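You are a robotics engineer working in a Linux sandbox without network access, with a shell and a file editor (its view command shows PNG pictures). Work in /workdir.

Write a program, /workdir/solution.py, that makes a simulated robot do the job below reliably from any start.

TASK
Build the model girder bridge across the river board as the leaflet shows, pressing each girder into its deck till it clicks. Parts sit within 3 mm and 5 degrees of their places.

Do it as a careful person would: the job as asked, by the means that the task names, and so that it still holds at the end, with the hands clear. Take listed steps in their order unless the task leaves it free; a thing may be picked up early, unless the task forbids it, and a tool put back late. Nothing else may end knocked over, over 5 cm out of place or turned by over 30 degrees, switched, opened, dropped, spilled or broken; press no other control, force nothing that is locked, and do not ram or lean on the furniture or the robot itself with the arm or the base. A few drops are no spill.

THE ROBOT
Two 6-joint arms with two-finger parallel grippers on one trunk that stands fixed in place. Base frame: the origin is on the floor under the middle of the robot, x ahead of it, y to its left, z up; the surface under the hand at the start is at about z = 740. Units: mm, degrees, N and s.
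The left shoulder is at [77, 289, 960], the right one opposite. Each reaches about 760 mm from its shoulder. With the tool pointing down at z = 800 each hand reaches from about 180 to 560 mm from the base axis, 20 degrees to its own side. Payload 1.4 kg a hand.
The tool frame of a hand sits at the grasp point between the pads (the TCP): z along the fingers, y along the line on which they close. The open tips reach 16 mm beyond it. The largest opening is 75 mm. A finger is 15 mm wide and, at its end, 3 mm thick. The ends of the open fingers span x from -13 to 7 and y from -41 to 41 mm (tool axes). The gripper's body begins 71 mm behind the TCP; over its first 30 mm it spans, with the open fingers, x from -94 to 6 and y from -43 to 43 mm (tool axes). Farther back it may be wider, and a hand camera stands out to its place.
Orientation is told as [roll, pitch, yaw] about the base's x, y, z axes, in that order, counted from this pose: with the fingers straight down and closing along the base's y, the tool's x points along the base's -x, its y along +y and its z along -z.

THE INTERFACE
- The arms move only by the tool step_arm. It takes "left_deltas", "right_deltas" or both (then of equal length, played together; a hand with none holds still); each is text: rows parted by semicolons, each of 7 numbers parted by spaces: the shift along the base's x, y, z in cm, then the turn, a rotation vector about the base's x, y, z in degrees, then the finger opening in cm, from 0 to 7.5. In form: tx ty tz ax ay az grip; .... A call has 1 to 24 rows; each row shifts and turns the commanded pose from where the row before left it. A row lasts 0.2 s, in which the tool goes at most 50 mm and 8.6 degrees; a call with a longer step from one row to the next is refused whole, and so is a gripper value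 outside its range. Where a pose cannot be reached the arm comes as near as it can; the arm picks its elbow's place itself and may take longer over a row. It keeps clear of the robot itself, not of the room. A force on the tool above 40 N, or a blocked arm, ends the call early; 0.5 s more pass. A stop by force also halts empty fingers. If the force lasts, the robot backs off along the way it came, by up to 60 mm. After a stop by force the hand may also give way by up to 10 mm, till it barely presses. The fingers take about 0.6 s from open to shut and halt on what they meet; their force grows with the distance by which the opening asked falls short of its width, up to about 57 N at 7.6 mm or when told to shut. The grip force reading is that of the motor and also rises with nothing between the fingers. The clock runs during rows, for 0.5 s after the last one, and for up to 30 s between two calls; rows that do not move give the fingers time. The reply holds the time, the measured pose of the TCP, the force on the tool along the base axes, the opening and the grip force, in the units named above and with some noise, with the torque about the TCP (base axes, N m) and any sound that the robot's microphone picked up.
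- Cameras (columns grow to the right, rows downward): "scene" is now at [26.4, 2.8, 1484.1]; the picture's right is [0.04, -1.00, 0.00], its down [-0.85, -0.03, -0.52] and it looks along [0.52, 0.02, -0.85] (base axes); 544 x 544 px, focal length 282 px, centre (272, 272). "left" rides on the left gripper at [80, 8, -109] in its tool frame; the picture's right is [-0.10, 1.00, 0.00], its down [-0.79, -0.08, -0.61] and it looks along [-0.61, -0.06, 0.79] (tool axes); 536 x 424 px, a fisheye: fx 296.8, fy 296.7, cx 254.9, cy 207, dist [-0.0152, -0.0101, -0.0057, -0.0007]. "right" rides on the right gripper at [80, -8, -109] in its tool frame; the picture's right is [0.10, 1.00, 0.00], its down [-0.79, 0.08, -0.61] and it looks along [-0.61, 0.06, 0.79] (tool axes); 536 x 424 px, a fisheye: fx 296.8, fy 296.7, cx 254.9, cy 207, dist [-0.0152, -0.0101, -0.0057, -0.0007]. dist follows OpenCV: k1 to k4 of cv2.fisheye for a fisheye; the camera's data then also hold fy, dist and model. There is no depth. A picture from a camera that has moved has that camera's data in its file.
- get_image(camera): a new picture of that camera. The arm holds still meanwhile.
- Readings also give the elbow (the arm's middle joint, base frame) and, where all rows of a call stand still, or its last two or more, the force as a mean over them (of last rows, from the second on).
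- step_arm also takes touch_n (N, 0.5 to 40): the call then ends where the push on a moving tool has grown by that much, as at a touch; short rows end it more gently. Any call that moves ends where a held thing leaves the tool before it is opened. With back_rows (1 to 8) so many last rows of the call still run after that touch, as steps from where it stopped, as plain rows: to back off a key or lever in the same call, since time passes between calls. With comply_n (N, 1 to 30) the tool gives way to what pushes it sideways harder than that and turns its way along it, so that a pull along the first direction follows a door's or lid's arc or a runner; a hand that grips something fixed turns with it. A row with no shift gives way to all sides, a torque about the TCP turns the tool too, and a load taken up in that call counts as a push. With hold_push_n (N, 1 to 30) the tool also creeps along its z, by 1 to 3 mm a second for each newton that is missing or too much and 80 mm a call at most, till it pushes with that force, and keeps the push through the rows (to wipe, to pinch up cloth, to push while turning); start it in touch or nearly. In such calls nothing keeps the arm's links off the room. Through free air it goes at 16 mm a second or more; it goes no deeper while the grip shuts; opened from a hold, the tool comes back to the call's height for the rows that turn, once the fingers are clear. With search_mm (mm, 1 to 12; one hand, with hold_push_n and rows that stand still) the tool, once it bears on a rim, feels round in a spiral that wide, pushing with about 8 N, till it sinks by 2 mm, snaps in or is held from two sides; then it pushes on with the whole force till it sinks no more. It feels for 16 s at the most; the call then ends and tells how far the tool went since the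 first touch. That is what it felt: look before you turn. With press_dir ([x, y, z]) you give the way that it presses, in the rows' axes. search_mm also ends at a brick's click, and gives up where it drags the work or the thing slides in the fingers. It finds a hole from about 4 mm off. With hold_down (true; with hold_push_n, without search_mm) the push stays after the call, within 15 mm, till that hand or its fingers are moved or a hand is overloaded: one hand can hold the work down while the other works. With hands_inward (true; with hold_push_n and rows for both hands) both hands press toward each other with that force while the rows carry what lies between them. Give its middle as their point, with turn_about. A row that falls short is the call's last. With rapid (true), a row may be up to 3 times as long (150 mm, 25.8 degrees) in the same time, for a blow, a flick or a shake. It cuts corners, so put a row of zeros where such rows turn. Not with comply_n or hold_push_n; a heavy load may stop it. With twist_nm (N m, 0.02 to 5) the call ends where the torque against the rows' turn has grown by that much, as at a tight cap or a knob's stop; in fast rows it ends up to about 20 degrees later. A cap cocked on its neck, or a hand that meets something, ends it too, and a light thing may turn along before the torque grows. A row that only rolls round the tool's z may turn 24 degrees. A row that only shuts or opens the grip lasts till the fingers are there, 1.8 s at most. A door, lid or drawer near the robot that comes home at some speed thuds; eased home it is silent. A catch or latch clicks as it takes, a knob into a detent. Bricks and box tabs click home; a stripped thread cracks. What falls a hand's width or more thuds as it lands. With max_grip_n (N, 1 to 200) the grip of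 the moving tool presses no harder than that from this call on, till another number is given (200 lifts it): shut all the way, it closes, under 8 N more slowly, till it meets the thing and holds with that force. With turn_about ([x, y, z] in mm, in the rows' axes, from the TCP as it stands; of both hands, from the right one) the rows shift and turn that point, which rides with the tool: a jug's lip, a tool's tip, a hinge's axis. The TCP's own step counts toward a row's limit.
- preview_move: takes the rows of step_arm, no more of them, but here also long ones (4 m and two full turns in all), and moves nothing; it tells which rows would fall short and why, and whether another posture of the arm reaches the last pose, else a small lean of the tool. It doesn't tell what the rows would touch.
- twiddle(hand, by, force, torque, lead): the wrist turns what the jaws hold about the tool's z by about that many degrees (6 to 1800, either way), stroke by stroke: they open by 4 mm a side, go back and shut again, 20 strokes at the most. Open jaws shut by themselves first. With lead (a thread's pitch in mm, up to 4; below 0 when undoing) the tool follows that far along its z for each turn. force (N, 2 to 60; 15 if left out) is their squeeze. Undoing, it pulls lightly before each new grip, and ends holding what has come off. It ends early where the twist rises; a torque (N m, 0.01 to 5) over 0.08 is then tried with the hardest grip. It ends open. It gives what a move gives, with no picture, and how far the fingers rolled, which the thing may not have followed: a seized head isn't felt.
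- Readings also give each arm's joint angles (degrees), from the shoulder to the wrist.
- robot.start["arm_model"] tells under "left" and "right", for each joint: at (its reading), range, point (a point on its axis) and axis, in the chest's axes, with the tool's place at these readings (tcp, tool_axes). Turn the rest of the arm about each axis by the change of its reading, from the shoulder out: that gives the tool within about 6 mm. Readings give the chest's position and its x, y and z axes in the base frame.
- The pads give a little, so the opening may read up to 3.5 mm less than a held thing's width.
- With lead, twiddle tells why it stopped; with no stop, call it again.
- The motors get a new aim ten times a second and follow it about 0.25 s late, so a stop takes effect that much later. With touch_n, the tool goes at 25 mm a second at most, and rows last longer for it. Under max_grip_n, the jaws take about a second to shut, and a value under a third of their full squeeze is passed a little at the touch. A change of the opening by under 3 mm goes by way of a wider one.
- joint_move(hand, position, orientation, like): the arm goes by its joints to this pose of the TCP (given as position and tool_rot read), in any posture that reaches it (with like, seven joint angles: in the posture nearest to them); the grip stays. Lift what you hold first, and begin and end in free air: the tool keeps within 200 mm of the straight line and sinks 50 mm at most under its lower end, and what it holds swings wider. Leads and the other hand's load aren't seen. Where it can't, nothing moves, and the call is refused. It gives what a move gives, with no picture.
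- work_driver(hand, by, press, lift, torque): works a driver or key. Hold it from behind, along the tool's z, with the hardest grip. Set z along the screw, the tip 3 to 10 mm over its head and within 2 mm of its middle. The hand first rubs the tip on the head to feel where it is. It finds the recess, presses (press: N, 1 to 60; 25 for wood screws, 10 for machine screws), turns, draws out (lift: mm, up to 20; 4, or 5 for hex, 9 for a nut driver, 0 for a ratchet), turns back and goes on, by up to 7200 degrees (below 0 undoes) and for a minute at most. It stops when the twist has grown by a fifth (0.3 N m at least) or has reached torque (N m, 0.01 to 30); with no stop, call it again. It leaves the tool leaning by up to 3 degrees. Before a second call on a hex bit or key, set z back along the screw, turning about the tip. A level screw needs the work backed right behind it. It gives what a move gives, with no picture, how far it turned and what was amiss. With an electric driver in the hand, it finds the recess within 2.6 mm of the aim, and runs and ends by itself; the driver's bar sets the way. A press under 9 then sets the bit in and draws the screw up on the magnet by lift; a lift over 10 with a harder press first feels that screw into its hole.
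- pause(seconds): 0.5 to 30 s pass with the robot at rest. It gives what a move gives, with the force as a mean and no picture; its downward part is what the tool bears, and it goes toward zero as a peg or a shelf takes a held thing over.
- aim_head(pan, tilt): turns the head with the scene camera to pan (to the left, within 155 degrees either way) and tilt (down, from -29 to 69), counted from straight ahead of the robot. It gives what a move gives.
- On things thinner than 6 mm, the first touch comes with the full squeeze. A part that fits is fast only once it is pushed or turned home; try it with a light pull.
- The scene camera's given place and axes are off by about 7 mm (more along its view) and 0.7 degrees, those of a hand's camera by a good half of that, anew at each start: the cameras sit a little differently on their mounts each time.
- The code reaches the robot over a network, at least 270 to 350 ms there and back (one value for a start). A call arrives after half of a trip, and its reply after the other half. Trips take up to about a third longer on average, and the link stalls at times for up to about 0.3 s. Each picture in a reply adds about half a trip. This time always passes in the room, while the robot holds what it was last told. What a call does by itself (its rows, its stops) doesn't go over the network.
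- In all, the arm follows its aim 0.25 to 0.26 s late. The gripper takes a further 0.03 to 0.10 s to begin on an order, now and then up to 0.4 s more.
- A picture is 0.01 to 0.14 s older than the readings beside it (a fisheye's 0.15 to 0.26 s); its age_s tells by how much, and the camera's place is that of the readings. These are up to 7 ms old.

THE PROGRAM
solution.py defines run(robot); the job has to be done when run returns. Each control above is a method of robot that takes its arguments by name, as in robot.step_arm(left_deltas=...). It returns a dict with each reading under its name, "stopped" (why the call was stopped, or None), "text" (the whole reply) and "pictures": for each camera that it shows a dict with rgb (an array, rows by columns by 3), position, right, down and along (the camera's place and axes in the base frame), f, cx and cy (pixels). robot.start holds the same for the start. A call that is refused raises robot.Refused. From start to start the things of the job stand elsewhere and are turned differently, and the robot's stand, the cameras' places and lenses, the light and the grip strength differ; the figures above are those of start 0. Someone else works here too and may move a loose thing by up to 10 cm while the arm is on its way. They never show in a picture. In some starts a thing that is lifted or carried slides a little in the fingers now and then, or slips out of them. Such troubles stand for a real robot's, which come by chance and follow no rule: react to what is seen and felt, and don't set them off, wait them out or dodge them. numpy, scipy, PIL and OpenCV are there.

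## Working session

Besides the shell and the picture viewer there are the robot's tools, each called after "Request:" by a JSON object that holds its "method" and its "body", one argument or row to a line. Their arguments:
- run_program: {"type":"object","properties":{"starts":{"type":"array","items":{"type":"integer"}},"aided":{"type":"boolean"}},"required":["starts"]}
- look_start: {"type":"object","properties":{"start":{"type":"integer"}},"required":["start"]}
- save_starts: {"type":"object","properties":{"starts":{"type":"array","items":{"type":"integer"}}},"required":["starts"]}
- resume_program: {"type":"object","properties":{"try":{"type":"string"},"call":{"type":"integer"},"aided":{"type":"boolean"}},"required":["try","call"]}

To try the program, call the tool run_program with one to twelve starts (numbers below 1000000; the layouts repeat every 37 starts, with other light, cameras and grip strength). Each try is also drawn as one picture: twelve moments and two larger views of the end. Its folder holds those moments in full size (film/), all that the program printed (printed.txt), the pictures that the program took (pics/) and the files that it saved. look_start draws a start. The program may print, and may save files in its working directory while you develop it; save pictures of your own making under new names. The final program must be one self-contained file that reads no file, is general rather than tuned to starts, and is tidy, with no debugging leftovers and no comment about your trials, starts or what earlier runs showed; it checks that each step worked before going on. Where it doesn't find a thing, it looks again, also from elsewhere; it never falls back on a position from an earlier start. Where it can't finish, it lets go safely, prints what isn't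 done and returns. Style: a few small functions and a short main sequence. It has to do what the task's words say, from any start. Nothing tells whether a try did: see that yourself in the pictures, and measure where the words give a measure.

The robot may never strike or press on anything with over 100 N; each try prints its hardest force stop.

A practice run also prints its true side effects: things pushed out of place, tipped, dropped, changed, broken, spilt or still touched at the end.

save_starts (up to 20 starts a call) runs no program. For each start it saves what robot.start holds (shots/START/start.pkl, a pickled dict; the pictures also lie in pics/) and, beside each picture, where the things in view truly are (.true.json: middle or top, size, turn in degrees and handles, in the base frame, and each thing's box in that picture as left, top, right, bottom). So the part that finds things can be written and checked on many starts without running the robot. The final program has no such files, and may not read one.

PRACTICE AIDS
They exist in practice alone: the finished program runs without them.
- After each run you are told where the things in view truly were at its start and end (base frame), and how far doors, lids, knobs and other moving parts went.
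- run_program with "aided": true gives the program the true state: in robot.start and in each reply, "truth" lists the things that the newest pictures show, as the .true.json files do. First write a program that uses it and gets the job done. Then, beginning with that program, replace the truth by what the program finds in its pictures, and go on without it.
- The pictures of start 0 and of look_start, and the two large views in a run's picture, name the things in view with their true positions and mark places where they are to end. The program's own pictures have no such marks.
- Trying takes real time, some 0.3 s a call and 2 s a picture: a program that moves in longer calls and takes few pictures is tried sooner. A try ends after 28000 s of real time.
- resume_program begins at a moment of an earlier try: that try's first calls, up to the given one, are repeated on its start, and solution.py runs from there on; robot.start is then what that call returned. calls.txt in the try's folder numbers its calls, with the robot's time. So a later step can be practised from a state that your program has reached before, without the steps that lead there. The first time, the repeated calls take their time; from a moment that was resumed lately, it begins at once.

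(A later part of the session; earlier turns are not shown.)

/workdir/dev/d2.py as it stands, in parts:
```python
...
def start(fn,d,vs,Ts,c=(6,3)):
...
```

```bash
cd /workdir; cat src/10_geometry.py src/20_shapes.py
```

```text
"""Builds the model girder bridge.

One filter holds the places of all parts and the errors of both arms and all cameras; every picture refines it by
matching the edges of the parts' known shapes. Lengths are in mm, angles in degrees. The frame of a part has x across
the bridge, y along it and z up from the middle of its foot.
"""
import itertools

import cv2
import numpy as np
from numpy.linalg import inv, norm
from scipy.linalg import block_diag
from scipy.ndimage import gaussian_filter1d
from scipy.spatial import ConvexHull
from scipy.spatial.transform import Rotation

TABLE = 740.
SIGNS = (-1, 1)
DOWN = np.diag([-1., 1, -1])
RANDOM = np.random.default_rng(0)


class Trouble(Exception):
    """A step did not work."""


# ---------------------------------------------------------------- geometry

def spin(axes, angles):
    return Rotation.from_euler(axes, angles, degrees=True).as_matrix()


def pose(shift=(0, 0, 0), turn=np.eye(3)):
    result = np.eye(4)
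    result[:3, :3], result[:3, 3] = turn, shift
    return result


def flat(x, y, z, yaw=0):
    return pose((x, y, z), spin('z', yaw))


def raised(place, height):
    return pose((0, 0, height)) @ place


def carry(place, points):
    return np.asarray(points, float) @ place[:3, :3].T + place[:3, 3]


def unit(vectors):
    return vectors / (norm(vectors, axis=-1, keepdims=True) + 1e-12)


def yaw_of(place):
    return np.degrees(np.arctan2(place[1, 0], place[0, 0]))


def twist(change):
    return pose(change[:3], Rotation.from_rotvec(change[3:], degrees=True).as_matrix())


def gap(start, end):
    """The shift and the rotation vector, in the outer axes, that lead from one pose to the other."""
    turn = Rotation.from_matrix(end[:3, :3] @ start[:3, :3].T).as_rotvec(degrees=True)
    return np.r_[end[:3, 3] - start[:3, 3], turn]


def between(start, end, share):
    step = twist(gap(start, end) * share)
    return pose(start[:3, 3] + step[:3, 3], step[:3, :3] @ start[:3, :3])


def adjoint(place):
    """Turns a small motion in a frame's own axes into one about the outer origin."""
    turn = place[:3, :3]
    return np.block([[turn, np.radians(np.cross(place[:3, 3], turn.T)).T], [np.zeros((3, 3)), turn]])


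# ---------------------------------------------------------------- shapes

# Per material, measured against the table top: log red/green, log blue/green, log brightness and log texture,
# first their means and then their spreads.
MATERIALS = {
    'other': (0, 0, -.3, -3.5, .4, .4, .9, 1.2),
    'table': (0, 0, 0, -4.5, .03, .04, .4, .6),
    'wood': (.16, -.27, 0, -4.3, .05, .09, .4, .6),
    'grass': (-.2, -.58, -.5, -3.3, .07, .14, .4, .7),
    'water': (-.33, .08, -.7, -4.2, .12, .08, .5, .7),
    'sand': (.11, -.13, -.15, -3.3, .04, .07, .3, .7),
    'timber': (.27, -.35, -.45, -3, .08, .12, .5, .8),
    'stone': (.16, -.28, -.3, -2.9, .05, .09, .5, .5),
    'grey': (.02, .02, -.27, -3.8, .03, .04, .35, .8),
    'track': (.06, -.03, -.7, -2.2, .08, .08, .4, .5),
    'brass': (.13, -.2, 0, -2, .07, .12, .4, .6),
    'hole': (.1, -.05, -1.3, -2, .3, .2, .6, .7),
    'red': (.95, -.17, -.6, -3, .22, .1, .5, .9),
    'black': (.03, .03, -1.1, -3.8, .12, .12, .45, .8),
}
PAINT = {name: number for number, name in enumerate(MATERIALS)}
COLOURS = np.array(list(MATERIALS.values()), np.float32)


class Solid:
    """A convex piece of a body."""

    def __init__(self, corners, side, top=None):
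        self.corners = corners = np.array(corners, float)
        hull = ConvexHull(corners)
        self.planes = hull.equations[np.unique(hull.equations.round(4) + 0., axis=0, return_index=True)[1]]
        touch = np.abs(corners @ self.planes[:, :3].T + self.planes[:, 3]) < 1e-3
        self.edges = [corners[[i, j]] for i, j in itertools.combinations(hull.vertices, 2)
                      if (touch[i] & touch[j]).sum() > 1]
        self.paint = np.where(self.planes[:, 2] > .99, PAINT[top or side], PAINT[side])
        self.low, self.high = corners.min(0), corners.max(0)
        self.middle, self.radius = (self.low + self.high) / 2, norm(self.high - self.low) / 2


def prism(outline, low, high, *paints):
    return Solid([(x, y, z) for x, y in outline for z in (low, high)], *paints)


def block(x, y, width, length, low, high, *paints):
    return prism([(x + i * width / 2, y + j * length / 2) for i in SIGNS for j in SIGNS], low, high, *paints)


def bar(start, end, width):
    side = unit(np.subtract(end, start)) @ [[0, 1], [-1, 0]] * width / 2
    return [start + side, start - side, end + side, end - side]


def ring(x, y, radius):
    return [(x + radius * np.cos(a), y + radius * np.sin(a)) for a in np.radians(np.arange(0, 360, 45))]


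def peg(x, y, z, height=9):
    levels = (3, 0), (3, height - 3), (1.6, height)
    return Solid([(*point, z + rise) for radius, rise in levels for point in ring(x, y, radius)], 'timber')


def masonry(length, width, height):
    return [block(0, 0, length, width, 0, height - 1, 'stone'), block(0, 0, length, width, height - 1, height, 'grey')]


def river_shape():
    def strip(xs, sign, inner, outer, paint):
        shore = [(x, sign * y - 5.2 * np.sin(x / 20.2) * (y < 230)) for x in xs for y in (inner, outer)]
        return prism(shore, 19.99, 20.01, paint)

    cuts = np.linspace(-75, 75, 11)
    bands = (140.2, 152.5, 'sand'), (152.5, 230, 'grass')
    return ([block(0, 0, 150, 460, 1.4, 20, 'timber', 'water')]
            + [strip(xs, sign, *band) for xs in zip(cuts, cuts[1:]) for sign in SIGNS for band in bands]
            + [peg(22 * i, 182.6 * j, 20, 10) for i in SIGNS for j in (-1, 0, 1)])


def abutment_shape():
    return masonry(76, 40, 56) + [block(0, 13, 75, 14, 56, 66, 'stone'), peg(0, -5, 56)]


def footing_shape():
    points = [prism([(38 * i, 19.5), (38 * i, -19.5), (58 * i, 0)], 0, 17, 'stone') for i in SIGNS]
    return masonry(76, 42, 20) + points + [peg(22 * i, 0, 20) for i in SIGNS]


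def pier_shape():
    return masonry(68, 34, 36) + [peg(0, 8.7 * i, 36) for i in SIGNS]


def deck_shape():
    return ([block(0, 0, 58, 183, 0, 10, 'grey'), block(0, 0, 30, 181, 10, 12, 'track')]
            + [block(23.6 * i, 55 * j, 5.6, 14.6, 9.99, 10.01, 'hole') for i in SIGNS for j in SIGNS]
            + [block(8.85 * i, 0, 1.3, 182, 12.5, 15, 'brass') for i in SIGNS])


def girder_shape():
    def strut(foot, head):
        return Solid([(x, y, z) for y, z in bar((foot, 10.8), (head, 67.4), 4.4) for x in (-2, 2)], 'red')

    struts = (78.3, 52.5), (26, 51.7), (26.3, .3)
    return ([block(0, 0, 5, 170, 8, 14, 'red'), block(0, 0, 5, 107.4, 62, 73, 'red')]
            + [block(0, 55 * i, 5, 14, 0, 8, 'red') for i in SIGNS]
            + [block(0, 42 * i, 2.7, 2.7, 73, 80, 'red') for i in SIGNS]
            + [strut(foot * i, head * i) for foot, head in struts for i in SIGNS])


def bracing_shape():
    return ([block(23.65 * i, 0, 10.7, 100, 0, 8, 'red') for i in SIGNS]
            + [block(0, y, 36.6, 5.8, 1, 7, 'red') for y in (-47.1, 0, 47.1)]
            + [prism(bar((-18.3 * i, 1.8 * j), (18.3 * i, 45.5 * j), 3), 4, 5.5, 'red') for i in SIGNS for j in SIGNS])


def rack_shape():
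    rails = [block(x + 5 * i, 0, 3, 80, 6, 20.5, 'wood') for x in (-75, -25, 25, 75) for i in SIGNS]
    return [block(0, 0, 199, 189, 0, 6, 'wood')] + rails


def tray_shape():
    return [block(0, 0, 159.5, 419.5, 0, 6, 'wood')]


def finger_shape(opening):
    """Both fingers in the tool frame, from cross sections: z, x of the back edge, y of the inner and outer face."""
    sections = ((16, -5.1, 0, 1.1), (10, -12.1, 0, 2.6), (-12, -29.2, .4, 6.5), (-25, -40.4, 1.1, 11.9),
                (-50, -52, 2.2, 22.2), (-70, -52, 2.6, 23))

    def corners(sign, z, back, inner, outer):
        outline = (6.5, inner), (6.5, outer), (back, inner), ((back + 6.5) / 2, .75 * outer + .25 * inner)
        return [(x, sign * (opening / 2 + y), z) for x, y in outline]

    return [Solid(corners(sign, *a) + corners(sign, *b), 'black')
            for a, b in zip(sections, sections[1:]) for sign in SIGNS]


def edge_points(solids, spacing):
    """Points along all edges, and the step from each to the next."""
    points, steps = [], []
    for start, end in (edge for solid in solids for edge in solid.edges):
        count = int(norm(end - start) / spacing + .3)
        points += [start + (end - start) * (i + .5) / count for i in range(count)]
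        steps += [(end - start) / max(count, 1)] * count
    return np.array(points), np.array(steps)


def cast(eye, rays, bodies):
    """Where rays first meet the bodies: distance, material and the face's normal."""
    depth, paint, normal = np.full(len(rays), 1e9), np.zeros(len(rays), int), np.zeros((len(rays), 3))
    for body in bodies:
        place = body.pose()
        origin, ways = carry(inv(place), eye), rays @ place[:3, :3]
        for solid in body.solids:
            toward = solid.middle - origin
            outside = toward @ toward - solid.radius ** 2
            near = np.flatnonzero(ways @ toward > (np.sqrt(outside) if outside > 0 else -1e9))
            if len(near):
                rate = ways[near] @ solid.planes[:, :3].T + 1e-12
                reach = -(solid.planes @ np.r_[origin, 1]) / rate
                entries = np.where(rate < 0, reach, -1e9)
                entry, face = entries.max(1), entries.argmax(1)
                hit = (entry > 0) & (entry < np.where(rate > 0, reach, 1e9).min(1)) & (entry < depth[near])
                near, face = near[hit], face[hit]
                depth[near], paint[near] = entry[hit], solid.paint[face]
                normal[near] = solid.planes[face, :3] @ place[:3, :3].T
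    return depth, paint, normal
```

```bash
cd /workdir; cat src/30_pictures.py src/40_filter.py
```

```text
# ---------------------------------------------------------------- pictures

def camera_pose(picture):
    axes = np.array([picture['right'], picture['down'], picture['along']]).T
    return pose(picture['position'], Rotation.from_matrix(axes).as_matrix())


def sample(image, pixels):
    pixels = pixels.astype(np.float32)
    return cv2.remap(image, pixels[..., 0], pixels[..., 1], cv2.INTER_LINEAR, borderMode=cv2.BORDER_REPLICATE)


def likeness(colours, paint):
    """From 0 to 1: how well colours suit a material."""
    model = COLOURS[paint]
    return (1 + (((colours[..., :3] - model[..., :3]) / model[..., 4:7]) ** 2).sum(-1) / 6) ** -2.5


class View:
    """A picture with its lens, the place of its camera and its colours as measured against the table top."""

    def __init__(self, picture, camera, covers=()):
        self.lens, self.camera, self.place = picture, camera, camera.pose()
        self.centre = np.array([picture['cx'], picture['cy']])
        self.focal = np.array([picture['f'], picture.get('fy', picture['f'])])
        self.bend = [*picture['dist'][::-1], 1] if 'dist' in picture else None
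        self.rgb = cv2.GaussianBlur(picture['rgb'].astype(np.float32), (0, 0), .6)
        self.hidden = self.blind_spots(covers)
        logs, bright = np.log(self.rgb + 3), np.log(self.rgb.mean(2) + 3)
        grain = cv2.GaussianBlur(np.abs(bright - cv2.medianBlur(bright, 5)), (0, 0), 2.5)
        self.colours = np.dstack([logs[..., 0] - logs[..., 1], logs[..., 2] - logs[..., 1], bright, np.log(grain + 1e-3)])
        camera.tint = self.table_tint() if camera.tint is None else camera.tint
        self.colours -= np.float32([*camera.tint, np.percentile(bright[~self.hidden], 70), 0])

    def blind_spots(self, covers):
        """The pixels outside the lens's circle or behind the given solids of the camera's own hand."""
        hidden = np.zeros(self.rgb.shape[:2], np.uint8)
        hidden[[0, -1]] = hidden[:, [0, -1]] = 1
        hidden[cv2.blur(self.rgb.max(2), (3, 3)) < 6] = 1
        for solid in covers:
            outline = self.pixels(carry(inv(self.camera.local), solid.corners))
            cv2.fillConvexPoly(hidden, cv2.convexHull(outline.round().astype(np.int32)), 1)
        if self.bend:
            hidden[int(self.pixels(carry(inv(self.camera.local), (6.5, 0, -52)))[1]):] = 1
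        return cv2.dilate(hidden, np.ones((7, 7), np.uint8)) > 0

    def table_tint(self):
        """The commonest colour where the picture shows the table top."""
        rows, columns = np.nonzero(~self.hidden & (self.colours[..., 2] > 4.2) & (self.colours[..., 2] < 5.5))
        x, y, _ = self.ground(np.c_[columns, rows], TABLE).T
        tints = cv2.blur(self.colours, (3, 3))[rows, columns, :2][(x > 330) & (x < 750) & (np.abs(y) < 650)]
        counts, reds, blues = np.histogram2d(*tints.T, bins=80, range=[(-.2, .3), (-.35, .2)])
        red, blue = np.unravel_index(cv2.GaussianBlur(counts, (0, 0), 2).argmax(), counts.shape)
        return np.median(tints[norm(tints - (reds[red], blues[blue]), axis=1) < .04], axis=0)

    def pixels(self, points):
        """Projects points given in the camera's axes."""
        radius = np.hypot(points[..., :1], points[..., 1:2]) + 1e-9
        if self.bend:
            angle = np.arctan2(radius, points[..., 2:])
            scale = angle * np.polyval(self.bend, np.minimum(angle, 1.3) ** 2) / radius
        else:
            scale = 1 / np.maximum(points[..., 2:], 1e-3)
        return self.centre + self.focal * scale * points[..., :2]

    def project(self, points):
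        return self.pixels(carry(inv(self.place), points))

    def rays(self, pixels):
        offset = (pixels - self.centre) / self.focal
        angle = radius = norm(offset, axis=-1, keepdims=True) + 1e-9
        for _ in range(8):
            angle = radius / np.polyval(self.bend, np.minimum(angle, 1.3) ** 2) if self.bend else np.arctan(radius)
        return np.concatenate([offset * np.sin(angle) / radius, np.cos(angle)], -1) @ self.place[:3, :3].T

    def ground(self, pixels, height):
        rays = self.rays(pixels)
        return self.place[:3, 3] + rays * (height - self.place[2, 3]) / np.minimum(rays[:, 2:], -1e-3)

    def index(self, pixels):
        column, row = np.moveaxis(np.clip(pixels + .5, 0, np.array(self.hidden.shape[::-1]) - 1).astype(int), -1, 0)
        return row, column

    def outline(self, body, bodies):
        """The visible points of a body where two materials meet, with their normals in the picture and the materials."""
        place = body.pose()
        points = carry(place, body.points)
        pixels = self.project(points)
        along = self.project(points + .1 * body.steps @ place[:3, :3].T) - pixels
        thinned = np.arange(len(points)) * .618 % 1 < norm(along, axis=1) * 10 / 3
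        keep = thinned & ~self.hidden[self.index(pixels)]
        points, pixels, normals = points[keep], pixels[keep], unit(along[keep]) @ [[0, 1], [-1, 0]]
        eye = self.place[:3, 3]
        depth, paint, _ = cast(eye, self.rays(np.vstack([pixels - .03 * normals, pixels + .03 * normals])), bodies)
        paint = paint.reshape(2, -1).T
        keep = (np.abs(depth.reshape(2, -1).min(0) - norm(points - eye, axis=1)) < .6) & (paint[:, 0] != paint[:, 1])
        return points[keep], normals[keep], paint[keep]

    def edges(self, points, normals, paint, reach):
        """Along each normal, in half pixels: where edges lie, and how well each suits the expected materials."""
        offsets = np.arange(-reach - 3, reach + 3.1, .5)
        lines = self.project(points)[:, None] + offsets[:, None] * normals[:, None]
        aside = (normals @ [[0, 1.5], [-1.5, 0]])[:, None]
        left, middle, right = (sample(self.rgb, lines + i * aside) for i in (-1, 0, 1))
        mean = (left + middle + right) / 3
        across, along = (np.sqrt(g.mean(-1) ** 2 + 3 * ((g - g.mean(-1, keepdims=True)) ** 2).sum(-1))
                         for g in (np.gradient(mean, .5, axis=1), (right - left) / 3))
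        before, after = np.roll(across, 1, 1), np.roll(across, -1, 1)
        peak = (across > before) & (across >= after) & ~self.hidden[self.index(lines)]
        offsets = offsets + peak * .25 * (after - before) / np.maximum(2 * across - before - after, 1e-6)
        sharp = across ** 2 / (across ** 2 + 2 * along ** 2 + (.02 * (mean.mean(-1) + 12)) ** 2)
        colours = (sample(self.colours, lines + .7 * aside) + sample(self.colours, lines - .7 * aside)) / 2
        suits = [np.where(side > 0, likeness(colours, side), 1) for side in (paint[:, :1], paint[:, 1:])]
        proper, swapped = (np.prod([np.maximum(np.roll(suit, 3 * i, 1), np.roll(suit, 5 * i, 1))
                                    for suit, i in zip(suits, order)], axis=0) for order in ((1, -1), (-1, 1)))
        return offsets[:, 6:-6], (peak * sharp * proper / np.sqrt(proper + swapped + 1e-9))[:, 6:-6]


# ---------------------------------------------------------------- the filter

class Frame:
    """A pose that rides on a parent frame and is known to within some spread."""

    def __init__(self, world, parent, local, spread):
        self.world, self.parent, self.local = world, parent, local
        self.slot = np.arange(len(spread)) + len(world.cov)
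        world.cov = block_diag(world.cov, np.diag(np.square(spread)))
        world.frames.append(self)

    def pose(self):
        return self.parent.pose() @ self.local if self.parent else self.local

    def motions(self):
        """How the frame moves with each of its own unknowns."""
        return adjoint(self.pose())

    def jacobian(self):
        result = self.parent.jacobian() if self.parent else np.zeros((6, len(self.world.cov)))
        result[:, self.slot] += self.motions()
        return result

    def correct(self, change):
        self.local = self.local @ twist(change)

    def loosen(self, spread):
        self.world.cov[self.slot, self.slot] += np.square(spread)

    def attach(self, parent, spread, place=None):
        place = self.pose() if place is None else place
        self.parent, self.local = parent, inv(parent.pose()) @ place if parent else place
        self.world.cov[self.slot] = self.world.cov[:, self.slot] = 0
        self.loosen(spread)


class Camera(Frame):
    tint = None


class Body(Frame):
    """A thing with a shape. It counts in pictures and in plans once it is known."""

    def __init__(self, world, name, solids):
        super().__init__(world, None, np.eye(4), np.zeros(6))
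        self.name, self.solids, self.known = name, solids, False
        self.points, self.steps = edge_points(solids, 2.5)
        self.boxes = np.array([(s.middle, (s.high - s.low) / 2) for s in solids if (s.high - s.low).min() > 1])


def rough_fit(slopes, strength, reach, prior):
    """A random search, from coarse to fine, for the change that brings most outline points onto edges."""
    some = RANDOM.permutation(len(slopes))[:300]
    _, gains, ways = np.linalg.svd(slopes[some], full_matrices=False)
    ways, gains = ways[:9], gains[:9] / np.sqrt(len(some))
    slopes, prior = slopes[some] @ ways.T, ways @ prior
    mean, cov = np.zeros(len(ways)), np.diag(np.minimum(1, reach / 3 / (gains + 1e-9)) ** 2)
    for blur in np.geomspace(max(reach / 5, 1.2), 1.2, 6):
        tries = np.vstack([mean, RANDOM.multivariate_normal(mean, cov, 1200, method='cholesky')])
        reward = np.log(.15 + 5 * blur * gaussian_filter1d(strength[some], 2 * blur, axis=1, mode='constant'))
        at = np.clip(2 * (tries @ slopes.T + reach) + .5, 0, strength.shape[1] - 1).astype(int)
        score = .3 * reward[np.arange(len(some)), at].sum(1) - .5 * ((tries - prior) ** 2).sum(1)
        best = tries[np.argsort(-score)[:40]]
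        mean, cov = best[:10].mean(0), 1.2 * np.cov(best.T) + .05 * cov
    return mean @ ways


def fine_fit(slopes, offsets, strength, reach, prior, change, fuzz):
    """Draws each outline point to the edges near it. Gives the change, its covariance and each point's support."""
    for window in np.geomspace(min(reach / 2, 3), max(reach / 8, .6), 6):
        pull = strength * np.exp(-.5 * ((offsets - (slopes @ change)[:, None]) / window) ** 2)
        total = pull.sum(1) + 1e-12
        support = total / (total + .15)
        weighted = slopes.T * support / (4 * window ** 2 + fuzz ** 2)
        cov = inv(np.eye(len(prior)) + weighted @ slopes)
        change = cov @ (prior + weighted @ ((pull * offsets).sum(1) / total))
    return change, cov, support


class World:
    """All frames, and the joint covariance of their errors."""

    def __init__(self):
        self.frames, self.cov = [], np.zeros((0, 0))

    def bodies(self):
        return [frame for frame in self.frames if isinstance(frame, Body) and frame.known]

    def state(self):
        return self.cov.copy(), [(frame.parent, frame.local) for frame in self.frames]

    def restore(self, state):
        self.cov = state[0].copy()
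        for frame, (parent, local) in zip(self.frames, state[1]):
            frame.parent, frame.local = parent, local

    def linearise(self, view, bodies):
        """The outline points of the bodies, and how they move across their edges with each unknown."""
        view.place, own, rows = view.camera.pose(), view.camera.jacobian(), []
        scene = list(dict.fromkeys(self.bodies() + bodies))
        for body in bodies:
            points, normals, paint = view.outline(body, scene)
            pixels = view.project(points)
            slope = np.stack([((view.project(points + step) - pixels) * normals).sum(1) * 10 for step in .1 * np.eye(3)], 1)
            slopes = np.hstack([slope, np.radians(np.cross(points, slope))]) @ (body.jacobian() - own)
            rows.append((points, normals, paint, slopes, .25 * norm(slope, axis=1)))
        return [np.concatenate(column) for column in zip(*rows)]

    def match(self, view, bodies, least=.45):
        """Refines the filter by the bodies' edges in a view, if they fit well enough. Gives the share that fits."""
        before = self.state()
        values, vectors = np.linalg.eigh(self.cov)
        root = (vectors * np.sqrt(np.abs(values)))[:, values > 1e-7]
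        prior, reach, quality = np.zeros(root.shape[1]), None, 0
        for _ in range(5):
            points, normals, paint, slopes, fuzz = self.linearise(view, bodies)
            if len(points) < 15:
                quality = 0
                break
            slopes = slopes @ root
            reach = reach or int(np.clip(2.5 * np.percentile(norm(slopes, axis=1), 80), 4, 45))
            offsets, strength = view.edges(points, normals, paint, reach)
            change = rough_fit(slopes, strength, reach, prior) if reach > 5 else np.zeros(len(prior))
            change, cov, support = fine_fit(slopes, offsets, strength, reach, prior, change, fuzz)
            for frame in self.frames:
                frame.correct(root[frame.slot] @ change)
            prior, quality, self.cov = prior - change, support.mean(), root @ cov @ root.T
            if reach == 2:
                break
            reach = max(2, (reach + 2) // 3)
        if quality < least:
            self.restore(before)
        view.place = view.camera.pose()
        return quality
```

```bash
cd /workdir; cat solution.py; cat dev/kin.py dev/exlib.py dev/mont.py; cat dev/cal2.py dev/cal4.py
```

```text
import numpy as np, pickle
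from scipy.spatial.transform import Rotation as Rot
R0=np.diag([-1.,1,-1])
def rpy(r): return Rot.from_euler('xyz',r,degrees=True).as_matrix()@R0
LOG=[]
class H:
    def __init__(s,robot,side):
        s.r=robot; s.side=side; s.last=robot.start; s.grip=7.5
        s.cp,s.cR=s.pose()
    def pose(s):
        return np.array(s.last[s.side+'_position']),rpy(s.last[s.side+'_tool_rot'])
    def step(s,rows,**k):
        txt=';'.join(' '.join('%.4f'%v for v in r) for r in rows)
        s.last=s.r.step_arm(**{s.side+'_deltas':txt},**k)
        LOG.append(('step',s.side,rows,k,s.last))
        return s.last
    def go(s,p,R,grip=None,mm=40,deg=7,**k):
        if grip is not None: s.grip=grip
        p0,Ra=s.cp,s.cR
        d=np.array(p,float)-p0; w=Rot.from_matrix(R@Ra.T).as_rotvec(degrees=True)
        n=int(max(1,np.ceil(np.linalg.norm(d)/mm),np.ceil(np.linalg.norm(w)/deg)))
        rows=[[*(d/n/10),*(w/n),s.grip]]*n
        for i in range(0,n,24): r=s.step(rows[i:i+24],**k)
        s.cp,s.cR=np.array(p,float),R
        q,Q=s.pose()
        print(s.side,'go',np.round(p,1),'err',np.round(q-p,1),np.round(Rot.from_matrix(Q@R.T).as_rotvec(degrees=True),1),'stop',r['stopped'],'F',r[s.side+'_ft_force'],'j',r[s.side+'_joint angles'],list(r.get('pictures',{})),r['t'])
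        return r
    def pic(s,tag,cam=None):
        r=s.r.get_image(camera=cam or s.side)
        LOG.append(('pic',cam or s.side,tag,None,r))
        return r
def save():
    pickle.dump(LOG,open('log.pkl','wb'))
import numpy as np,pickle,json
from scipy.spatial.transform import Rotation as Rot
np.set_printoptions(precision=2,suppress=True,linewidth=170)
def rot(ax,a): return Rot.from_euler(ax,a,degrees=True).as_matrix()
DOWN=np.diag([-1.,1,-1]); TOOL=np.array([[0,0,1],[0,1,0],[-1,0,0.]])
def fk(side,q):
    s=1 if side=='left' else -1
    R=rot('z',q[0]);p=np.array([60,300*s,960.])+R@[20,0,0]
    R=R@rot('y',q[1]);p=p+R@[0,0,264]
    R=R@rot('y',q[2]);p=p+R@[245,0,60]
    R=R@rot('y',q[3]);p=p+R@[74,0,0]
    R=R@rot('z',q[4])@rot('x',q[5]);p=p+R@[166.3,0,-44]
    return p,R@TOOL
def fromread(side,j):
    s=1 if side=='left' else -1
    return np.array([-s*j[0],j[1],j[3]-90,j[4],s*(j[5]-90),-s*j[6]])
def ik(side,p,R):
    s=1 if side=='left' else -1
    W=R@TOOL.T; w=p-W@[166.3,0,-44]-np.array([60,300*s,960.])
    az=np.degrees(np.arctan2(w[1],w[0]))
    pitch,q5,q6=Rot.from_matrix(rot('z',-az)@W).as_euler('YZX',degrees=True)
    r=np.hypot(w[0],w[1])-20-74*np.cos(np.radians(pitch)); z=w[2]+74*np.sin(np.radians(pitch))
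    d=np.hypot(r,z); L=np.hypot(245,60)
    if d>=264+L: return None
    a=np.degrees(np.arccos((264**2+d*d-L*L)/(2*264*d))); b=np.degrees(np.arccos((264**2+L*L-d*d)/(2*264*L)))
    q2=90-np.degrees(np.arctan2(z,r))-a
    q3=90-b+np.degrees(np.arctan2(60,245))
    return np.array([az,q2,q3,pitch-q2-q3,q5,q6])
def margin(side,p,R):
    q=ik(side,p,R)
    if q is None: return -99
    return min(q[2]+76.2-10,85-q[2],88-abs(q[3]),88-abs(q[4]),118-abs(q[5]),q[1]+88,118-q[1])
def run(robot):
    L=H(robot,'left');R=H(robot,'right')
    def view(h,p,yaw,pitch,tag,off=(35,0,45),roll=0):
        Q=rot('x',roll)@rot('z',yaw)@rpy([0,pitch,0]); t=np.array(p)-Q@np.array(off)
        if margin(h.side,t,Q)<3: print('skip',tag,p,yaw,pitch); return
        q0,q1=ik(h.side,h.cp,h.cR),ik(h.side,t,Q)
        n=int(np.abs(q1-q0).max()/25)+1
        for k in range(1,n+1): h.go(*fk(h.side,q0+(q1-q0)*k/n))
        h.step([[0,0,0,0,0,0,h.grip]]*1)
        h.pic(tag)
    try:
        L.go([250,480,950],rpy([0,0,0]))
        # start 18: river (488,-24), decks (352,-126), girders around (422,-393)
        for h,s in ((R,-1),(L,1)):
            h.go([350,s*200,950],rpy([0,0,0]))
            for (dx,dy,yaw,pitch,off,roll) in [(0,0,0,-10,(20,0,190),0),(0,100,0,-10,(20,0,170),0),(0,180,0,-10,(25,0,80),0),(0,180,40,-20,(25,0,90),0),(0,180,-40,-20,(25,0,90),0),(0,180,0,-45,(15,0,100),0),(0,0,0,-30,(25,0,90),0),(0,0,-s*40,-30,(25,0,90),0),
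                    (0,90,90,0,(0,0,100),-s*30),(0,90,-90,0,(0,0,100),-s*30),(0,90,90,0,(0,0,140),-s*45),(0,90,-90,0,(0,0,140),-s*45),(0,150,90,0,(0,0,110),0),(0,150,-90,0,(0,0,110),0),(0,90,-s*90,0,(0,0,110),-s*15),(-80,120,0,0,(0,0,150),0),(-100,200,0,0,(0,0,200),0),(0,120,0,-25,(15,0,250),0)]:
                view(h,[488+dx,-24+s*dy,760],yaw,pitch,'river',off,roll)
            h.go([300,s*300,950],rpy([0,0,0]))
            if s<0:
                for yaw,pitch,off in ((5,0,(30,0,60)),(5,-30,(30,0,50)),(85,0,(25,0,60)),(-70,0,(25,0,60))):
                    view(R,[352,-126,768],yaw,pitch,'deck',off)
                view(R,[358,-190,768],5,0,'deck',(45,0,35))
                view(R,[358,-190,768],70,-35,'deck',(35,0,55))
                for yaw,pitch,off in ((5,0,(25,0,40)),(-40,0,(25,0,40)),(60,0,(25,0,40))):
                    view(R,[264,-98,761],yaw,pitch,'brace',off)
                R.go([300,-300,950],rpy([0,0,0]))
                for yaw,pitch,off in ((5,-30,(20,0,85)),(5,-40,(20,0,70)),(30,-35,(20,0,90)),(-20,-35,(20,0,90)),(90,-10,(0,0,100)),(-80,0,(10,0,90))):
                    view(R,[347,-400,790],yaw,pitch,'girder',off)
                R.go([250,-420,950],rpy([0,0,0]))
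        for p,t in (([452,248,790],'abut'),([494,368,775],'pier'),([275,410,760],'foot')):
            for yaw,pitch in ((0,-30),(45,-30),(-45,-30),(10,0)):
                view(L,p,yaw,pitch,t,(25,0,85))
            L.go(L.cp+[0,0,40],L.cR)
        L.go([300,300,950],rpy([0,0,0]))
        for g in (7.5,5.8,4,2,0.5,0):
            L.step([[0,0,0,0,0,0,g]]*3);L.pic('finger')
    finally:
        save()
import numpy as np,pickle,json
from scipy.spatial.transform import Rotation as Rot
np.set_printoptions(precision=2,suppress=True,linewidth=170)
def rot(ax,a): return Rot.from_euler(ax,a,degrees=True).as_matrix()
DOWN=np.diag([-1.,1,-1]); TOOL=np.array([[0,0,1],[0,1,0],[-1,0,0.]])
def fk(side,q):
    s=1 if side=='left' else -1
    R=rot('z',q[0]);p=np.array([60,300*s,960.])+R@[20,0,0]
    R=R@rot('y',q[1]);p=p+R@[0,0,264]
    R=R@rot('y',q[2]);p=p+R@[245,0,60]
    R=R@rot('y',q[3]);p=p+R@[74,0,0]
    R=R@rot('z',q[4])@rot('x',q[5]);p=p+R@[166.3,0,-44]
    return p,R@TOOL
def fromread(side,j):
    s=1 if side=='left' else -1
    return np.array([-s*j[0],j[1],j[3]-90,j[4],s*(j[5]-90),-s*j[6]])
def ik(side,p,R):
    s=1 if side=='left' else -1
    W=R@TOOL.T; w=p-W@[166.3,0,-44]-np.array([60,300*s,960.])
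    az=np.degrees(np.arctan2(w[1],w[0]))
    pitch,q5,q6=Rot.from_matrix(rot('z',-az)@W).as_euler('YZX',degrees=True)
    r=np.hypot(w[0],w[1])-20-74*np.cos(np.radians(pitch)); z=w[2]+74*np.sin(np.radians(pitch))
    d=np.hypot(r,z); L=np.hypot(245,60)
    if d>=264+L: return None
    a=np.degrees(np.arccos((264**2+d*d-L*L)/(2*264*d))); b=np.degrees(np.arccos((264**2+L*L-d*d)/(2*264*L)))
    q2=90-np.degrees(np.arctan2(z,r))-a
    q3=90-b+np.degrees(np.arctan2(60,245))
    return np.array([az,q2,q3,pitch-q2-q3,q5,q6])
def margin(side,p,R):
    q=ik(side,p,R)
    if q is None: return -99
    return min(q[2]+76.2-10,85-q[2],88-abs(q[3]),88-abs(q[4]),118-abs(q[5]),q[1]+88,118-q[1])
def truth(s):
    th={}
    for c in ['scene','left','right']:
        for t in json.load(open(f'/workdir/shots/{s}/pics/000_{c}.true.json'))['things']:
            th[(t['name'],tuple(t['centre']))]=t
    return list(th.values())
if __name__=='__main__':
    from exlib import rpy
    L=pickle.load(open('../runs/005_start4/log.pkl','rb'))
    for e in L[::12]:
        if e[0]!='step': continue
        s=e[1]; r=e[4]; q=fromread(s,r[s+'_joint angles'])
        p,R=fk(s,q)
        print(s,p-r[s+'_position'],Rot.from_matrix(R@rpy(r[s+'_tool_rot']).T).as_rotvec(degrees=True),ik(s,p,R)-q)
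    # reach maps: closing axis along x, lean within the y-z plane
    for name,z in (('deck',818),('girder hover',905),('girder',885)):
      print(name,'max x for the right arm; columns: lean (towards +y) with camera on -y side | camera on +y side')
      for y in (-200,-100,0,50,100,150,200):
        row=[]
        for yaw in (90,-90):
          for lean in (0,15,30,45,55):
            R=rot('x',lean)@rot('z',yaw)@DOWN
            xs=[x for x in range(300,700,5) if margin('right',np.array([x,y,z]),R)>4]
            row.append(max(xs) if xs else 0)
        print(y,row)
import numpy as np, pickle
from scipy.spatial.transform import Rotation as Rot
R0=np.diag([-1.,1,-1])
def rpy(r): return Rot.from_euler('xyz',r,degrees=True).as_matrix()@R0
LOG=[]
class H:
    def __init__(s,robot,side):
        s.r=robot; s.side=side; s.last=robot.start; s.grip=7.5
        s.cp,s.cR=s.pose()
    def pose(s):
        return np.array(s.last[s.side+'_position']),rpy(s.last[s.side+'_tool_rot'])
    def step(s,rows,**k):
        txt=';'.join(' '.join('%.4f'%v for v in r) for r in rows)
        s.last=s.r.step_arm(**{s.side+'_deltas':txt},**k)
        LOG.append(('step',s.side,rows,k,s.last))
        return s.last
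    def go(s,p,R,grip=None,mm=40,deg=7,**k):
        if grip is not None: s.grip=grip
        p0,Ra=s.cp,s.cR
        d=np.array(p,float)-p0; w=Rot.from_matrix(R@Ra.T).as_rotvec(degrees=True)
        n=int(max(1,np.ceil(np.linalg.norm(d)/mm),np.ceil(np.linalg.norm(w)/deg)))
        rows=[[*(d/n/10),*(w/n),s.grip]]*n
        for i in range(0,n,24): r=s.step(rows[i:i+24],**k)
        s.cp,s.cR=np.array(p,float),R
        q,Q=s.pose()
        print(s.side,'go',np.round(p,1),'err',np.round(q-p,1),np.round(Rot.from_matrix(Q@R.T).as_rotvec(degrees=True),1),'stop',r['stopped'],'F',r[s.side+'_ft_force'],'j',r[s.side+'_joint angles'],list(r.get('pictures',{})),r['t'])
        return r
    def pic(s,tag,cam=None):
        r=s.r.get_image(camera=cam or s.side)
        LOG.append(('pic',cam or s.side,tag,None,r))
        return r
def save():
    pickle.dump(LOG,open('log.pkl','wb'))
import cv2,numpy as np,pickle,sys
def pics(run):
    return [(e[2],e[4]['pictures'][e[1]]) for e in pickle.load(open(run+'/log.pkl','rb')) if e[0]=='pic']
def mont(ims,dst,cols=2,s=1.6):
    ims=[cv2.resize(np.ascontiguousarray(i),None,fx=s,fy=s,interpolation=cv2.INTER_CUBIC) for i in ims]
    while len(ims)%cols: ims.append(ims[0]*0)
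    cv2.imwrite(dst,np.vstack([np.hstack(ims[i:i+cols]) for i in range(0,len(ims),cols)])[...,::-1])
def zoom(pic,x0,y0,x1,y1,s,gain=1.5):
    im=np.clip(pic['rgb'][y0:y1,x0:x1]*gain,0,255).astype('u1')
    im=np.ascontiguousarray(cv2.resize(im,None,fx=s,fy=s,interpolation=cv2.INTER_CUBIC))
    for x in range((x0//20+1)*20,x1,20):
        u=int((x-x0+.5)*s); cv2.line(im,(u,0),(u,8),(255,255,0)); cv2.putText(im,str(x),(u-12,20),0,0.4,(255,255,0))
    for y in range((y0//20+1)*20,y1,20):
        u=int((y-y0+.5)*s); cv2.line(im,(0,u),(8,u),(255,255,0)); cv2.putText(im,str(y),(10,u+4),0,0.4,(255,255,0))
    return im
from vis1 import *
import pickle,sys
from scipy.optimize import least_squares
def axes(side,q):
    s=1 if side=='left' else -1; R=np.eye(3); p=np.array([60,300*s,960.]); A=[];O=[]
    for ax,off,a in zip('zyyyzx',([0,0,0],[20,0,0],[0,0,264],[245,0,60],[74,0,0],[0,0,0]),q):
        p=p+R@off; A.append(R[:,'xyz'.index(ax)].copy()); O.append(p); R=R@spin(ax,a)
    return np.array(A),np.array(O),R
def jac(side,q,c):
    A,O,R=axes(side,q); return np.vstack([np.radians(np.cross(A,c-O)).T,A.T])
def grav(side,q):
    A,O,R=axes(side,q)
    ms=[(1.2,(O[1]+O[2])/2,2),(1.0,(O[2]+O[3])/2,3),(.4,O[4],4),(.8,O[4]+R@[70,0,0],6)]
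    return np.array([sum(m*9.81*np.cross(c-O[j],[0,0,-1])@A[j]/1000 for m,c,n in ms if j<n) for j in range(6)])
if __name__=='__main__':
  D=pickle.load(open('D9.pkl','rb'))
  for terms in (['off','mount'],['off','mount','sag'],['off','mount','sag','dir'],['off','mount','sag','sin'],['off','mount','sag','lin'],['off','mount','sag','base'],['off','mount','sag','dir','sin']):
    H=[];Y=[];W=[]
    for s,q,Tr,Tt,post,dq,i in D:
        J=jac(s,q,Tr[:3,3]); R=Tr[:3,:3]
        B=dict(off=J*2,mount=np.block([[R*3,R*0],[R*0,R*.5]]),sag=J*grav(s,q)*[0,.2,.2,1,1,1],dir=J*np.sign(dq)*.3,sin=np.hstack([J*np.sin(np.radians(q)),J*np.cos(np.radians(q))]),lin=J*q/50,
          base=np.block([[np.eye(3)*3,np.radians(np.cross(np.eye(3),Tr[:3,3]-[60,0,960])).T*.5],[np.zeros((3,3)),np.eye(3)*.5]]))
        h=np.hstack([B[t] for t in terms]); riv=np.array([[.4,0,-np.radians(Tr[1,3]+24)*.3],[0,.4,np.radians(Tr[0,3]-488)*.3],[0,0,0],[0,0,0],[0,0,0],[0,0,.3]])
        H.append(np.hstack([h*(s=='right'),h*(s=='left'),riv])); Y.append(gap(Tt,Tr)); W.append(np.linalg.cholesky(inv(post+J@J.T*.15**2+cov(.3,.3,.3,.03,.03,.03))).T)
    A=np.vstack([w@h for w,h in zip(W,H)]); y=np.concatenate([w@r for w,r in zip(W,Y)])
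    x=np.linalg.solve(A.T@A+np.eye(A.shape[1]),A.T@y); res=np.array([r-h@x for r,h in zip(Y,H)])
    print(terms,'chi',((A@x-y)**2).mean().round(2),'prior',(x@x).round(1),'rms',res.std(0)); print(x[:-3].reshape(2,-1),x[-3:])
    if terms==['off','mount','sag']:
        for d_,r in zip(D,res): print(d_[6],r,np.linalg.solve(jac(d_[0],d_[1],d_[2][:3,3]),r),np.sign(d_[5]),grav(d_[0],d_[1])[3:])
from cal2 import *
import itertools
D=pickle.load(open('D9.pkl','rb'))
def about(c,o,R=np.eye(3)): return np.vstack([np.radians(np.cross(R.T,c-o)).T,R])
def feats(s,q,Tr):
    c=Tr[:3,3]; J=jac(s,q,c); R=Tr[:3,:3]; A,O,W=axes(s,q); g=grav(s,q); tcp=O[4]+W@[166.3,0,-44]; Z=np.zeros((3,3))
    lin=lambda *v: np.array([np.r_[x,0,0,0] for x in v]).T
    rad=np.cross(A[1],[0,0,1]); up=np.array([0,0,1.])
    return dict(off=J*2,mount=np.block([[R*3,Z],[Z,R*.5]]),sag23=(J*g)[:,1:3]*.3,sag45=(J*g)[:,3:5],sgn=J*np.tanh(g/.1)*.5,
      sin=np.hstack([J*np.sin(np.radians(q)),J*np.cos(np.radians(q))]),shift=np.vstack([np.eye(3)*5,Z]),turn=about(c,O[0])*1.5,turnt=about(c,tcp)*1.5,
      toolturn=about(c,tcp,W)*2,length=lin(unit(O[2]-O[1]),unit(O[3]-O[2]),unit(O[4]-O[3]))*3,radial=lin(rad,up)*5,
      twist=np.hstack([about(c,O[2],np.array([rad,up,up]).T)[:,:2],about(c,O[3],np.array([rad,up,up]).T)[:,:2]]),
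      roll=np.hstack([J[:,k:k+1]*[np.sin(np.radians(q[5])),np.cos(np.radians(q[5]))] for k in (3,4,5)]))
F=[feats(d[0],d[1],d[2]) for d in D]
def run(terms,nq=.15,show=False):
    H=[];Y=[];W=[]
    for (s,q,Tr,Tt,post,dq,i),B in zip(D,F):
        J=jac(s,q,Tr[:3,3]); h=np.hstack([B[t] for t in terms]); riv=np.array([[.4,0,-np.radians(Tr[1,3]+24)*.3],[0,.4,np.radians(Tr[0,3]-488)*.3],[0,0,0],[0,0,0],[0,0,0],[0,0,.3]])
        H.append(np.hstack([h*(s=='right'),h*(s=='left'),riv])); Y.append(gap(Tt,Tr)); W.append(np.linalg.cholesky(inv(post+J@J.T*nq**2+cov(.3,.3,.3,.03,.03,.03))).T)
    A=np.vstack([w@h for w,h in zip(W,H)]); y=np.concatenate([w@r for w,r in zip(W,Y)]); N=A.T@A+np.eye(A.shape[1])
    x=np.linalg.solve(N,A.T@y); res=np.array([r-h@x for r,h in zip(Y,H)])
    ev=((A@x-y)**2).sum()+x@x+np.linalg.slogdet(N)[1]-2*sum(np.linalg.slogdet(w)[1] for w in W)
    if show:
        print(terms,nq,'ev',ev.round(1),'chi',((A@x-y)**2).mean().round(2),'prior',(x@x).round(1),'rms',res.std(0)); print(x[:-3].reshape(2,-1),x[-3:])
        tip=np.array([r[:3]+np.radians(np.cross(r[3:],d[2][:3,2]*150)) for r,d in zip(res,D)]); print('at tip',tip.std(0))
    return ev
T=['off','mount']
for _ in range(4):
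    sc={t:run(T+[t]).round(0) for t in F[0] if t not in T}; print(sc); T.append(min(sc,key=sc.get)); run(T,show=True)
for nq in (0.03,.08,.15,.25): run(T,nq,True)
```

View /workdir/start0/pics/000_scene.png

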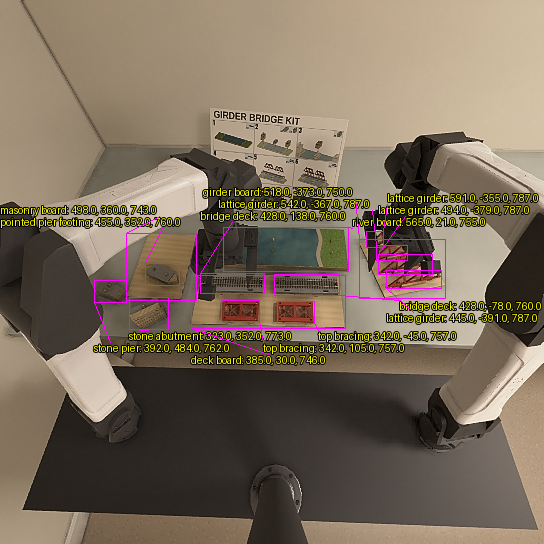

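View /workdir/start0/pics/000_right.png

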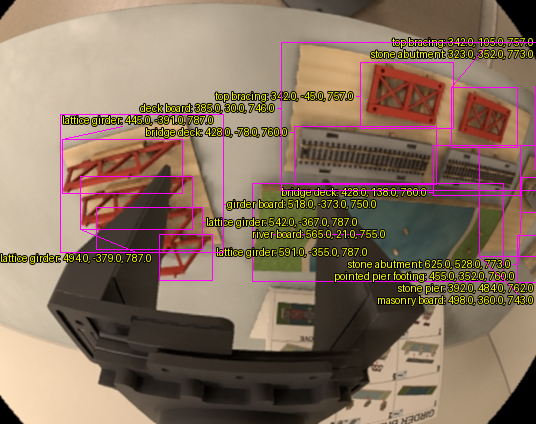

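```bash
cd /workdir; cat dev/lay.py; python dev/lay.py | head -60; ls runs/009_start18 runs/009_start18/pics | head -40; python -c "
import pickle
s=pickle.load(open('shots/3/start.pkl','rb'))
for k,v in s.items():
    if k=='pictures':
        for c,p in v.items(): print(c,{a:(b if a!='rgb' else b.shape) for a,b in p.items()})
    else: print(k,str(v)[:600])
"
```

```text
from kin import *
for s in range(37):
    T=truth(s); g=lambda n:[t for t in T if n in t['name']]
    r=g('river')[0]; c=np.array(r['centre'][:2]); f=lambda ts,o=c,a=0:' ;'.join('%4d %4d %3d'%(*(np.array(t['centre'][:2])-o),(t['yaw']+a)%180-90)+(' t%d'%t['tilt'] if t['tilt'] else '') for t in ts)
    dk=[t for t in g('bridge deck') if t['foot_top_z'][0]!=753 or t['tilt']]
    print('%2d'%s,f([r],0),'|db',f(g('deck board')),'|rack',f(g('girder board'),0),'|mb',f(g('masonry')),'|',f(dk))
 0  565   21  -1 |db -180    9   0 |rack  518 -373  14 |mb  -67  339  -2 | 
 1  635   35   6 |db -200   -5   0 |rack  564 -329  -8 |mb  -90  335   0 | 
 2  472  133   3 |db -187   -3   0 |rack  405 -247  -9 |mb  -77  337   0 | 
 3  579  -77  -2 |db -194    7   0 |rack  523 -451   5 |mb  -88  362   7 | -262 -227 -11 t3
 4  452  -23   1 |db -212    4  -1 |rack  376 -381  -2 |mb -107  343   0 | 
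 5  594  -20  -2 |db -209    0   0 |rack  528 -374  -1 |mb  -99  340   0 | 
 6  570   80   0 |db -185    0   0 |rack  524 -306  19 |mb  -75  334  -3 | 
 7  579   24   1 |db -194    6   0 |rack  517 -350  13 |mb  -93  358  -3 | 
 8  597   74   3 |db -212    3   1 |rack  522 -307 -17 |mb  -97  342   4 | -276 -248 -10 t3
 9  647  -81  -3 |db -212   11   0 |rack  560 -454 -11 |mb -102  351   0 | 
10  589   32  -4 |db -197   -4   2 |rack  519 -373   1 |mb -107  338   0 | 
11  594   17  -1 |db  |rack  515 -349 -10 |mb  -99  353   0 | 
12  498  137   4 |db -213   -7   0 |rack  424 -274 -12 |mb -103  333   0 | 
13  501  -14   0 |db -216   -6   0 |rack  423 -387   3 |mb -106  334   0 | -234  277 -28
14  583  -14  -4 |db -192   -8   1 |rack  516 -383  11 |mb  -95  349  -1 | 
15  483   79   4 |db -198    1   0 |rack  410 -325 -16 |mb  -88  341   0 | 
16  584  -23  -1 |db -199    3   0 |rack  517 -399 -15 |mb -101  356   3 | -278 -264   4 t2
17  591  -12   0 |db -209   -7  -2 |rack  523 -409   8 |mb  -96  332   0 | -170 -154  -3 t6
18  488  -24   0 |db -185    3   4 |rack  422 -393   5 |mb  -99  332   3 | 
19  589  -78   0 |db -208    5   5 |rack  526 -426   4 |mb  -94  333   0 | 
20  587   40   2 |db -202  -10   0 |rack  518 -371 -10 |mb  -92  330   0 | 
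21  638   34  -1 |db  |rack  565 -332   0 |mb  -93  336   0 | 
22  530   75   1 |db -198    2   1 |rack  461 -291   1 |mb  -85  345   0 | 
23  482  -33   1 |db -197   13   0 |rack  422 -388  -1 |mb  -84  368   3 | 
24  626   29  -1 |db -191    1   0 |rack  569 -357   5 |mb  -81  341   0 | 
25  581   78  -2 |db -196    2   0 |rack  530 -310 -10 |mb  -83  334   1 | 
26  584  139   1 |db -192  -13   5 |rack  522 -237 -15 |mb  -72  331   0 | 
27  570  -72  -1 |db  |rack  512 -446   3 |mb  -75  342   0 | -144 -139  -3 t6 ;-267  344  -3
28  570  130   0 |db -185    0   0 |rack  506 -235  -8 |mb  | 
29  600   -6   0 |db -215  -14   0 |rack  529 -393   5 |mb -105  326   0 | -245 -264  -7 t3
30  551  -30   0 |db -216   10   0 |rack  477 -416  -3 |mb  -96  330   1 | -261 -245  18 t2 ;-291  252  -4 t3
31  589   78  -8 |db -204    2   0 |rack  513 -307  12 |mb  -94  342   0 | 
32  600  -66   3 |db -215   -4   0 |rack  506 -472  -3 |mb -105  336   0 | -242  243 -32
33  564  -19  -1 |db -179   -1   0 |rack  528 -402   8 |mb  -60  372  -6 | -238 -241 -20 t3
34  604   79   3 |db -197    2   2 |rack  517 -327  -3 |mb -112  339  -1 | -156  172   5 t3
35  594  -20  -2 |db -198    1   1 |rack  508 -399  -6 |mb  -95  341  -4 | 
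36  531  134  -1 |db  |rack  458 -273 -17 |mb  -86  336   0 | -146 -156  -9 t6
runs/009_start18:
calls.txt
film
film.png
log.pkl
pics
printed.txt
solution.py

runs/009_start18/pics:
000_left.json
000_left.png
000_right.json
000_right.png
000_scene.json
000_scene.png
007_right.json
007_right.png
010_right.json
010_right.png
015_right.json
015_right.png
022_right.json
022_right.png
028_right.json
028_right.png
034_right.json
034_right.png
039_right.json
039_right.png
045_right.json
045_right.png
056_right.json
056_right.png
069_right.json
069_right.png
080_right.json
080_right.png
090_right.json
090_right.png
stopped None
text t: 0.0
left_position: [273.0, 26.6, 962.1]
left_tool_rot: [0.0, -0.4, -0.3]
left_ft_force: [0.0, 0.7, -0.3]
left_ft_torque: [-0.01, -0.01, 0.02]
left_grip_width: 75.3
left_grasp_force: 0.0
left_joint angles: [46.9, 22.8, 0.0, 81.2, 75.9, 90.3, 46.6]
left_elbow: [141.9, 208.7, 1203.5]
right_position: [215.3, -511.2, 962.9]
right_tool_rot: [-0.7, 0.0, -0.2]
right_ft_force: [-0.7, 0.1, 0.6]
right_ft_torque: [-0.04, 0.0, -0.02]
right_grip_width: 75.1
right_grasp_force: 0.1
right_joint angles: [-46.4, 3.7, 0.0, 104.7, 71.2, 90.5, -46.3]
right_elbow: [87.8, -324.7, 1221.9]
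chest position: [0.1, 0.2,
t 0.0
left_position [273.0, 26.6, 962.1]
left_tool_rot [0.0, -0.4, -0.3]
left_ft_force [0.0, 0.7, -0.3]
left_ft_torque [-0.01, -0.01, 0.02]
left_grip_width 75.3
left_grasp_force 0.0
left_joint angles [46.9, 22.8, 0.0, 81.2, 75.9, 90.3, 46.6]
left_elbow [141.9, 208.7, 1203.5]
right_position [215.3, -511.2, 962.9]
right_tool_rot [-0.7, 0.0, -0.2]
right_ft_force [-0.7, 0.1, 0.6]
right_ft_torque [-0.04, 0.0, -0.02]
right_grip_width 75.1
right_grasp_force 0.1
right_joint angles [-46.4, 3.7, 0.0, 104.7, 71.2, 90.5, -46.3]
right_elbow [87.8, -324.7, 1221.9]
chest position [0.1, 0.2, 960.1]
chest axes [[1.0, 0.0, 0.0], [0.0, 1.0, 0.0], [0.0, 0.0, 1.0]]
head pan, tilt [-5.7, 52.8]
scene {'position': array([  34. ,   -8. , 1490.4]), 'right': array([-0.0989, -0.9951,  0.    ]), 'down': array([-0.7931,  0.0788, -0.604 ]), 'along': array([ 0.6011, -0.0597, -0.797 ]), 'f': 252.3, 'cx': 272.0, 'cy': 272.0, 'age_s': 0.039, 'rgb': (544, 544, 3)}
right {'position': array([ 133.9, -518.8, 1071. ]), 'right': array([-0.094 ,  0.9955, -0.0124]), 'down': array([0.7877, 0.082 , 0.6105]), 'along': array([ 0.6087,  0.0477, -0.7919]), 'f': 296.8, 'cx': 254.9, 'cy': 207.0, 'fy': 296.7, 'dist': array([-0.0152, -0.0101, -0.0057, -0.0007]), 'model': 'fisheye', 'age_s': 0.181, 'rgb': (424, 536, 3)}
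left {'position': array([ 191.8,   34.5, 1069.9]), 'right': array([ 1.030e-01,  9.947e-01, -2.000e-04]), 'down': array([ 0.7832, -0.081 ,  0.6164]), 'along': array([ 0.6131, -0.0636, -0.7874]), 'f': 296.8, 'cx': 254.9, 'cy': 207.0, 'fy': 296.7, 'dist': array([-0.0152, -0.0101, -0.0057, -0.0007]), 'model': 'fisheye', 'age_s': 0.175, 'rgb': (424, 536, 3)}
arm_model {'left': {'at': [46.92, 22.75, 0.0, 81.16, 75.86, 90.26, 46.62], 'range': [[-148.0, 173.0], [-88.0, 118.0], [0.0, 0.0], [2.0, 175.0], [-88.0, 88.0], [2.0, 178.0], [-118.0, 118.0]], 'point': [[60.0, 300.0, -40.9], [73.6, 285.4, 0.0], [73.6, 285.4, 0.0], [143.4, 210.8, 243.5], [315.7, 26.6, 242.8], [342.9, -2.5, 168.9], [316.1, 26.4, 133.5]], 'axis': [[0.0, 0.0, -1.0], [0.7304, 0.683, 0.0], [0.0, 0.0, 0.0], [0.7304, 0.683, 0.0], [0.7304, 0.683, 0.0], [0.683, -0.7304, 0.004], [-0.0061, -0.0002, 1.0]], 'slides': [False, False, False, False, False, False, False], 'tcp': [272.9, 26.6, 2.2], 'tool_ax
```

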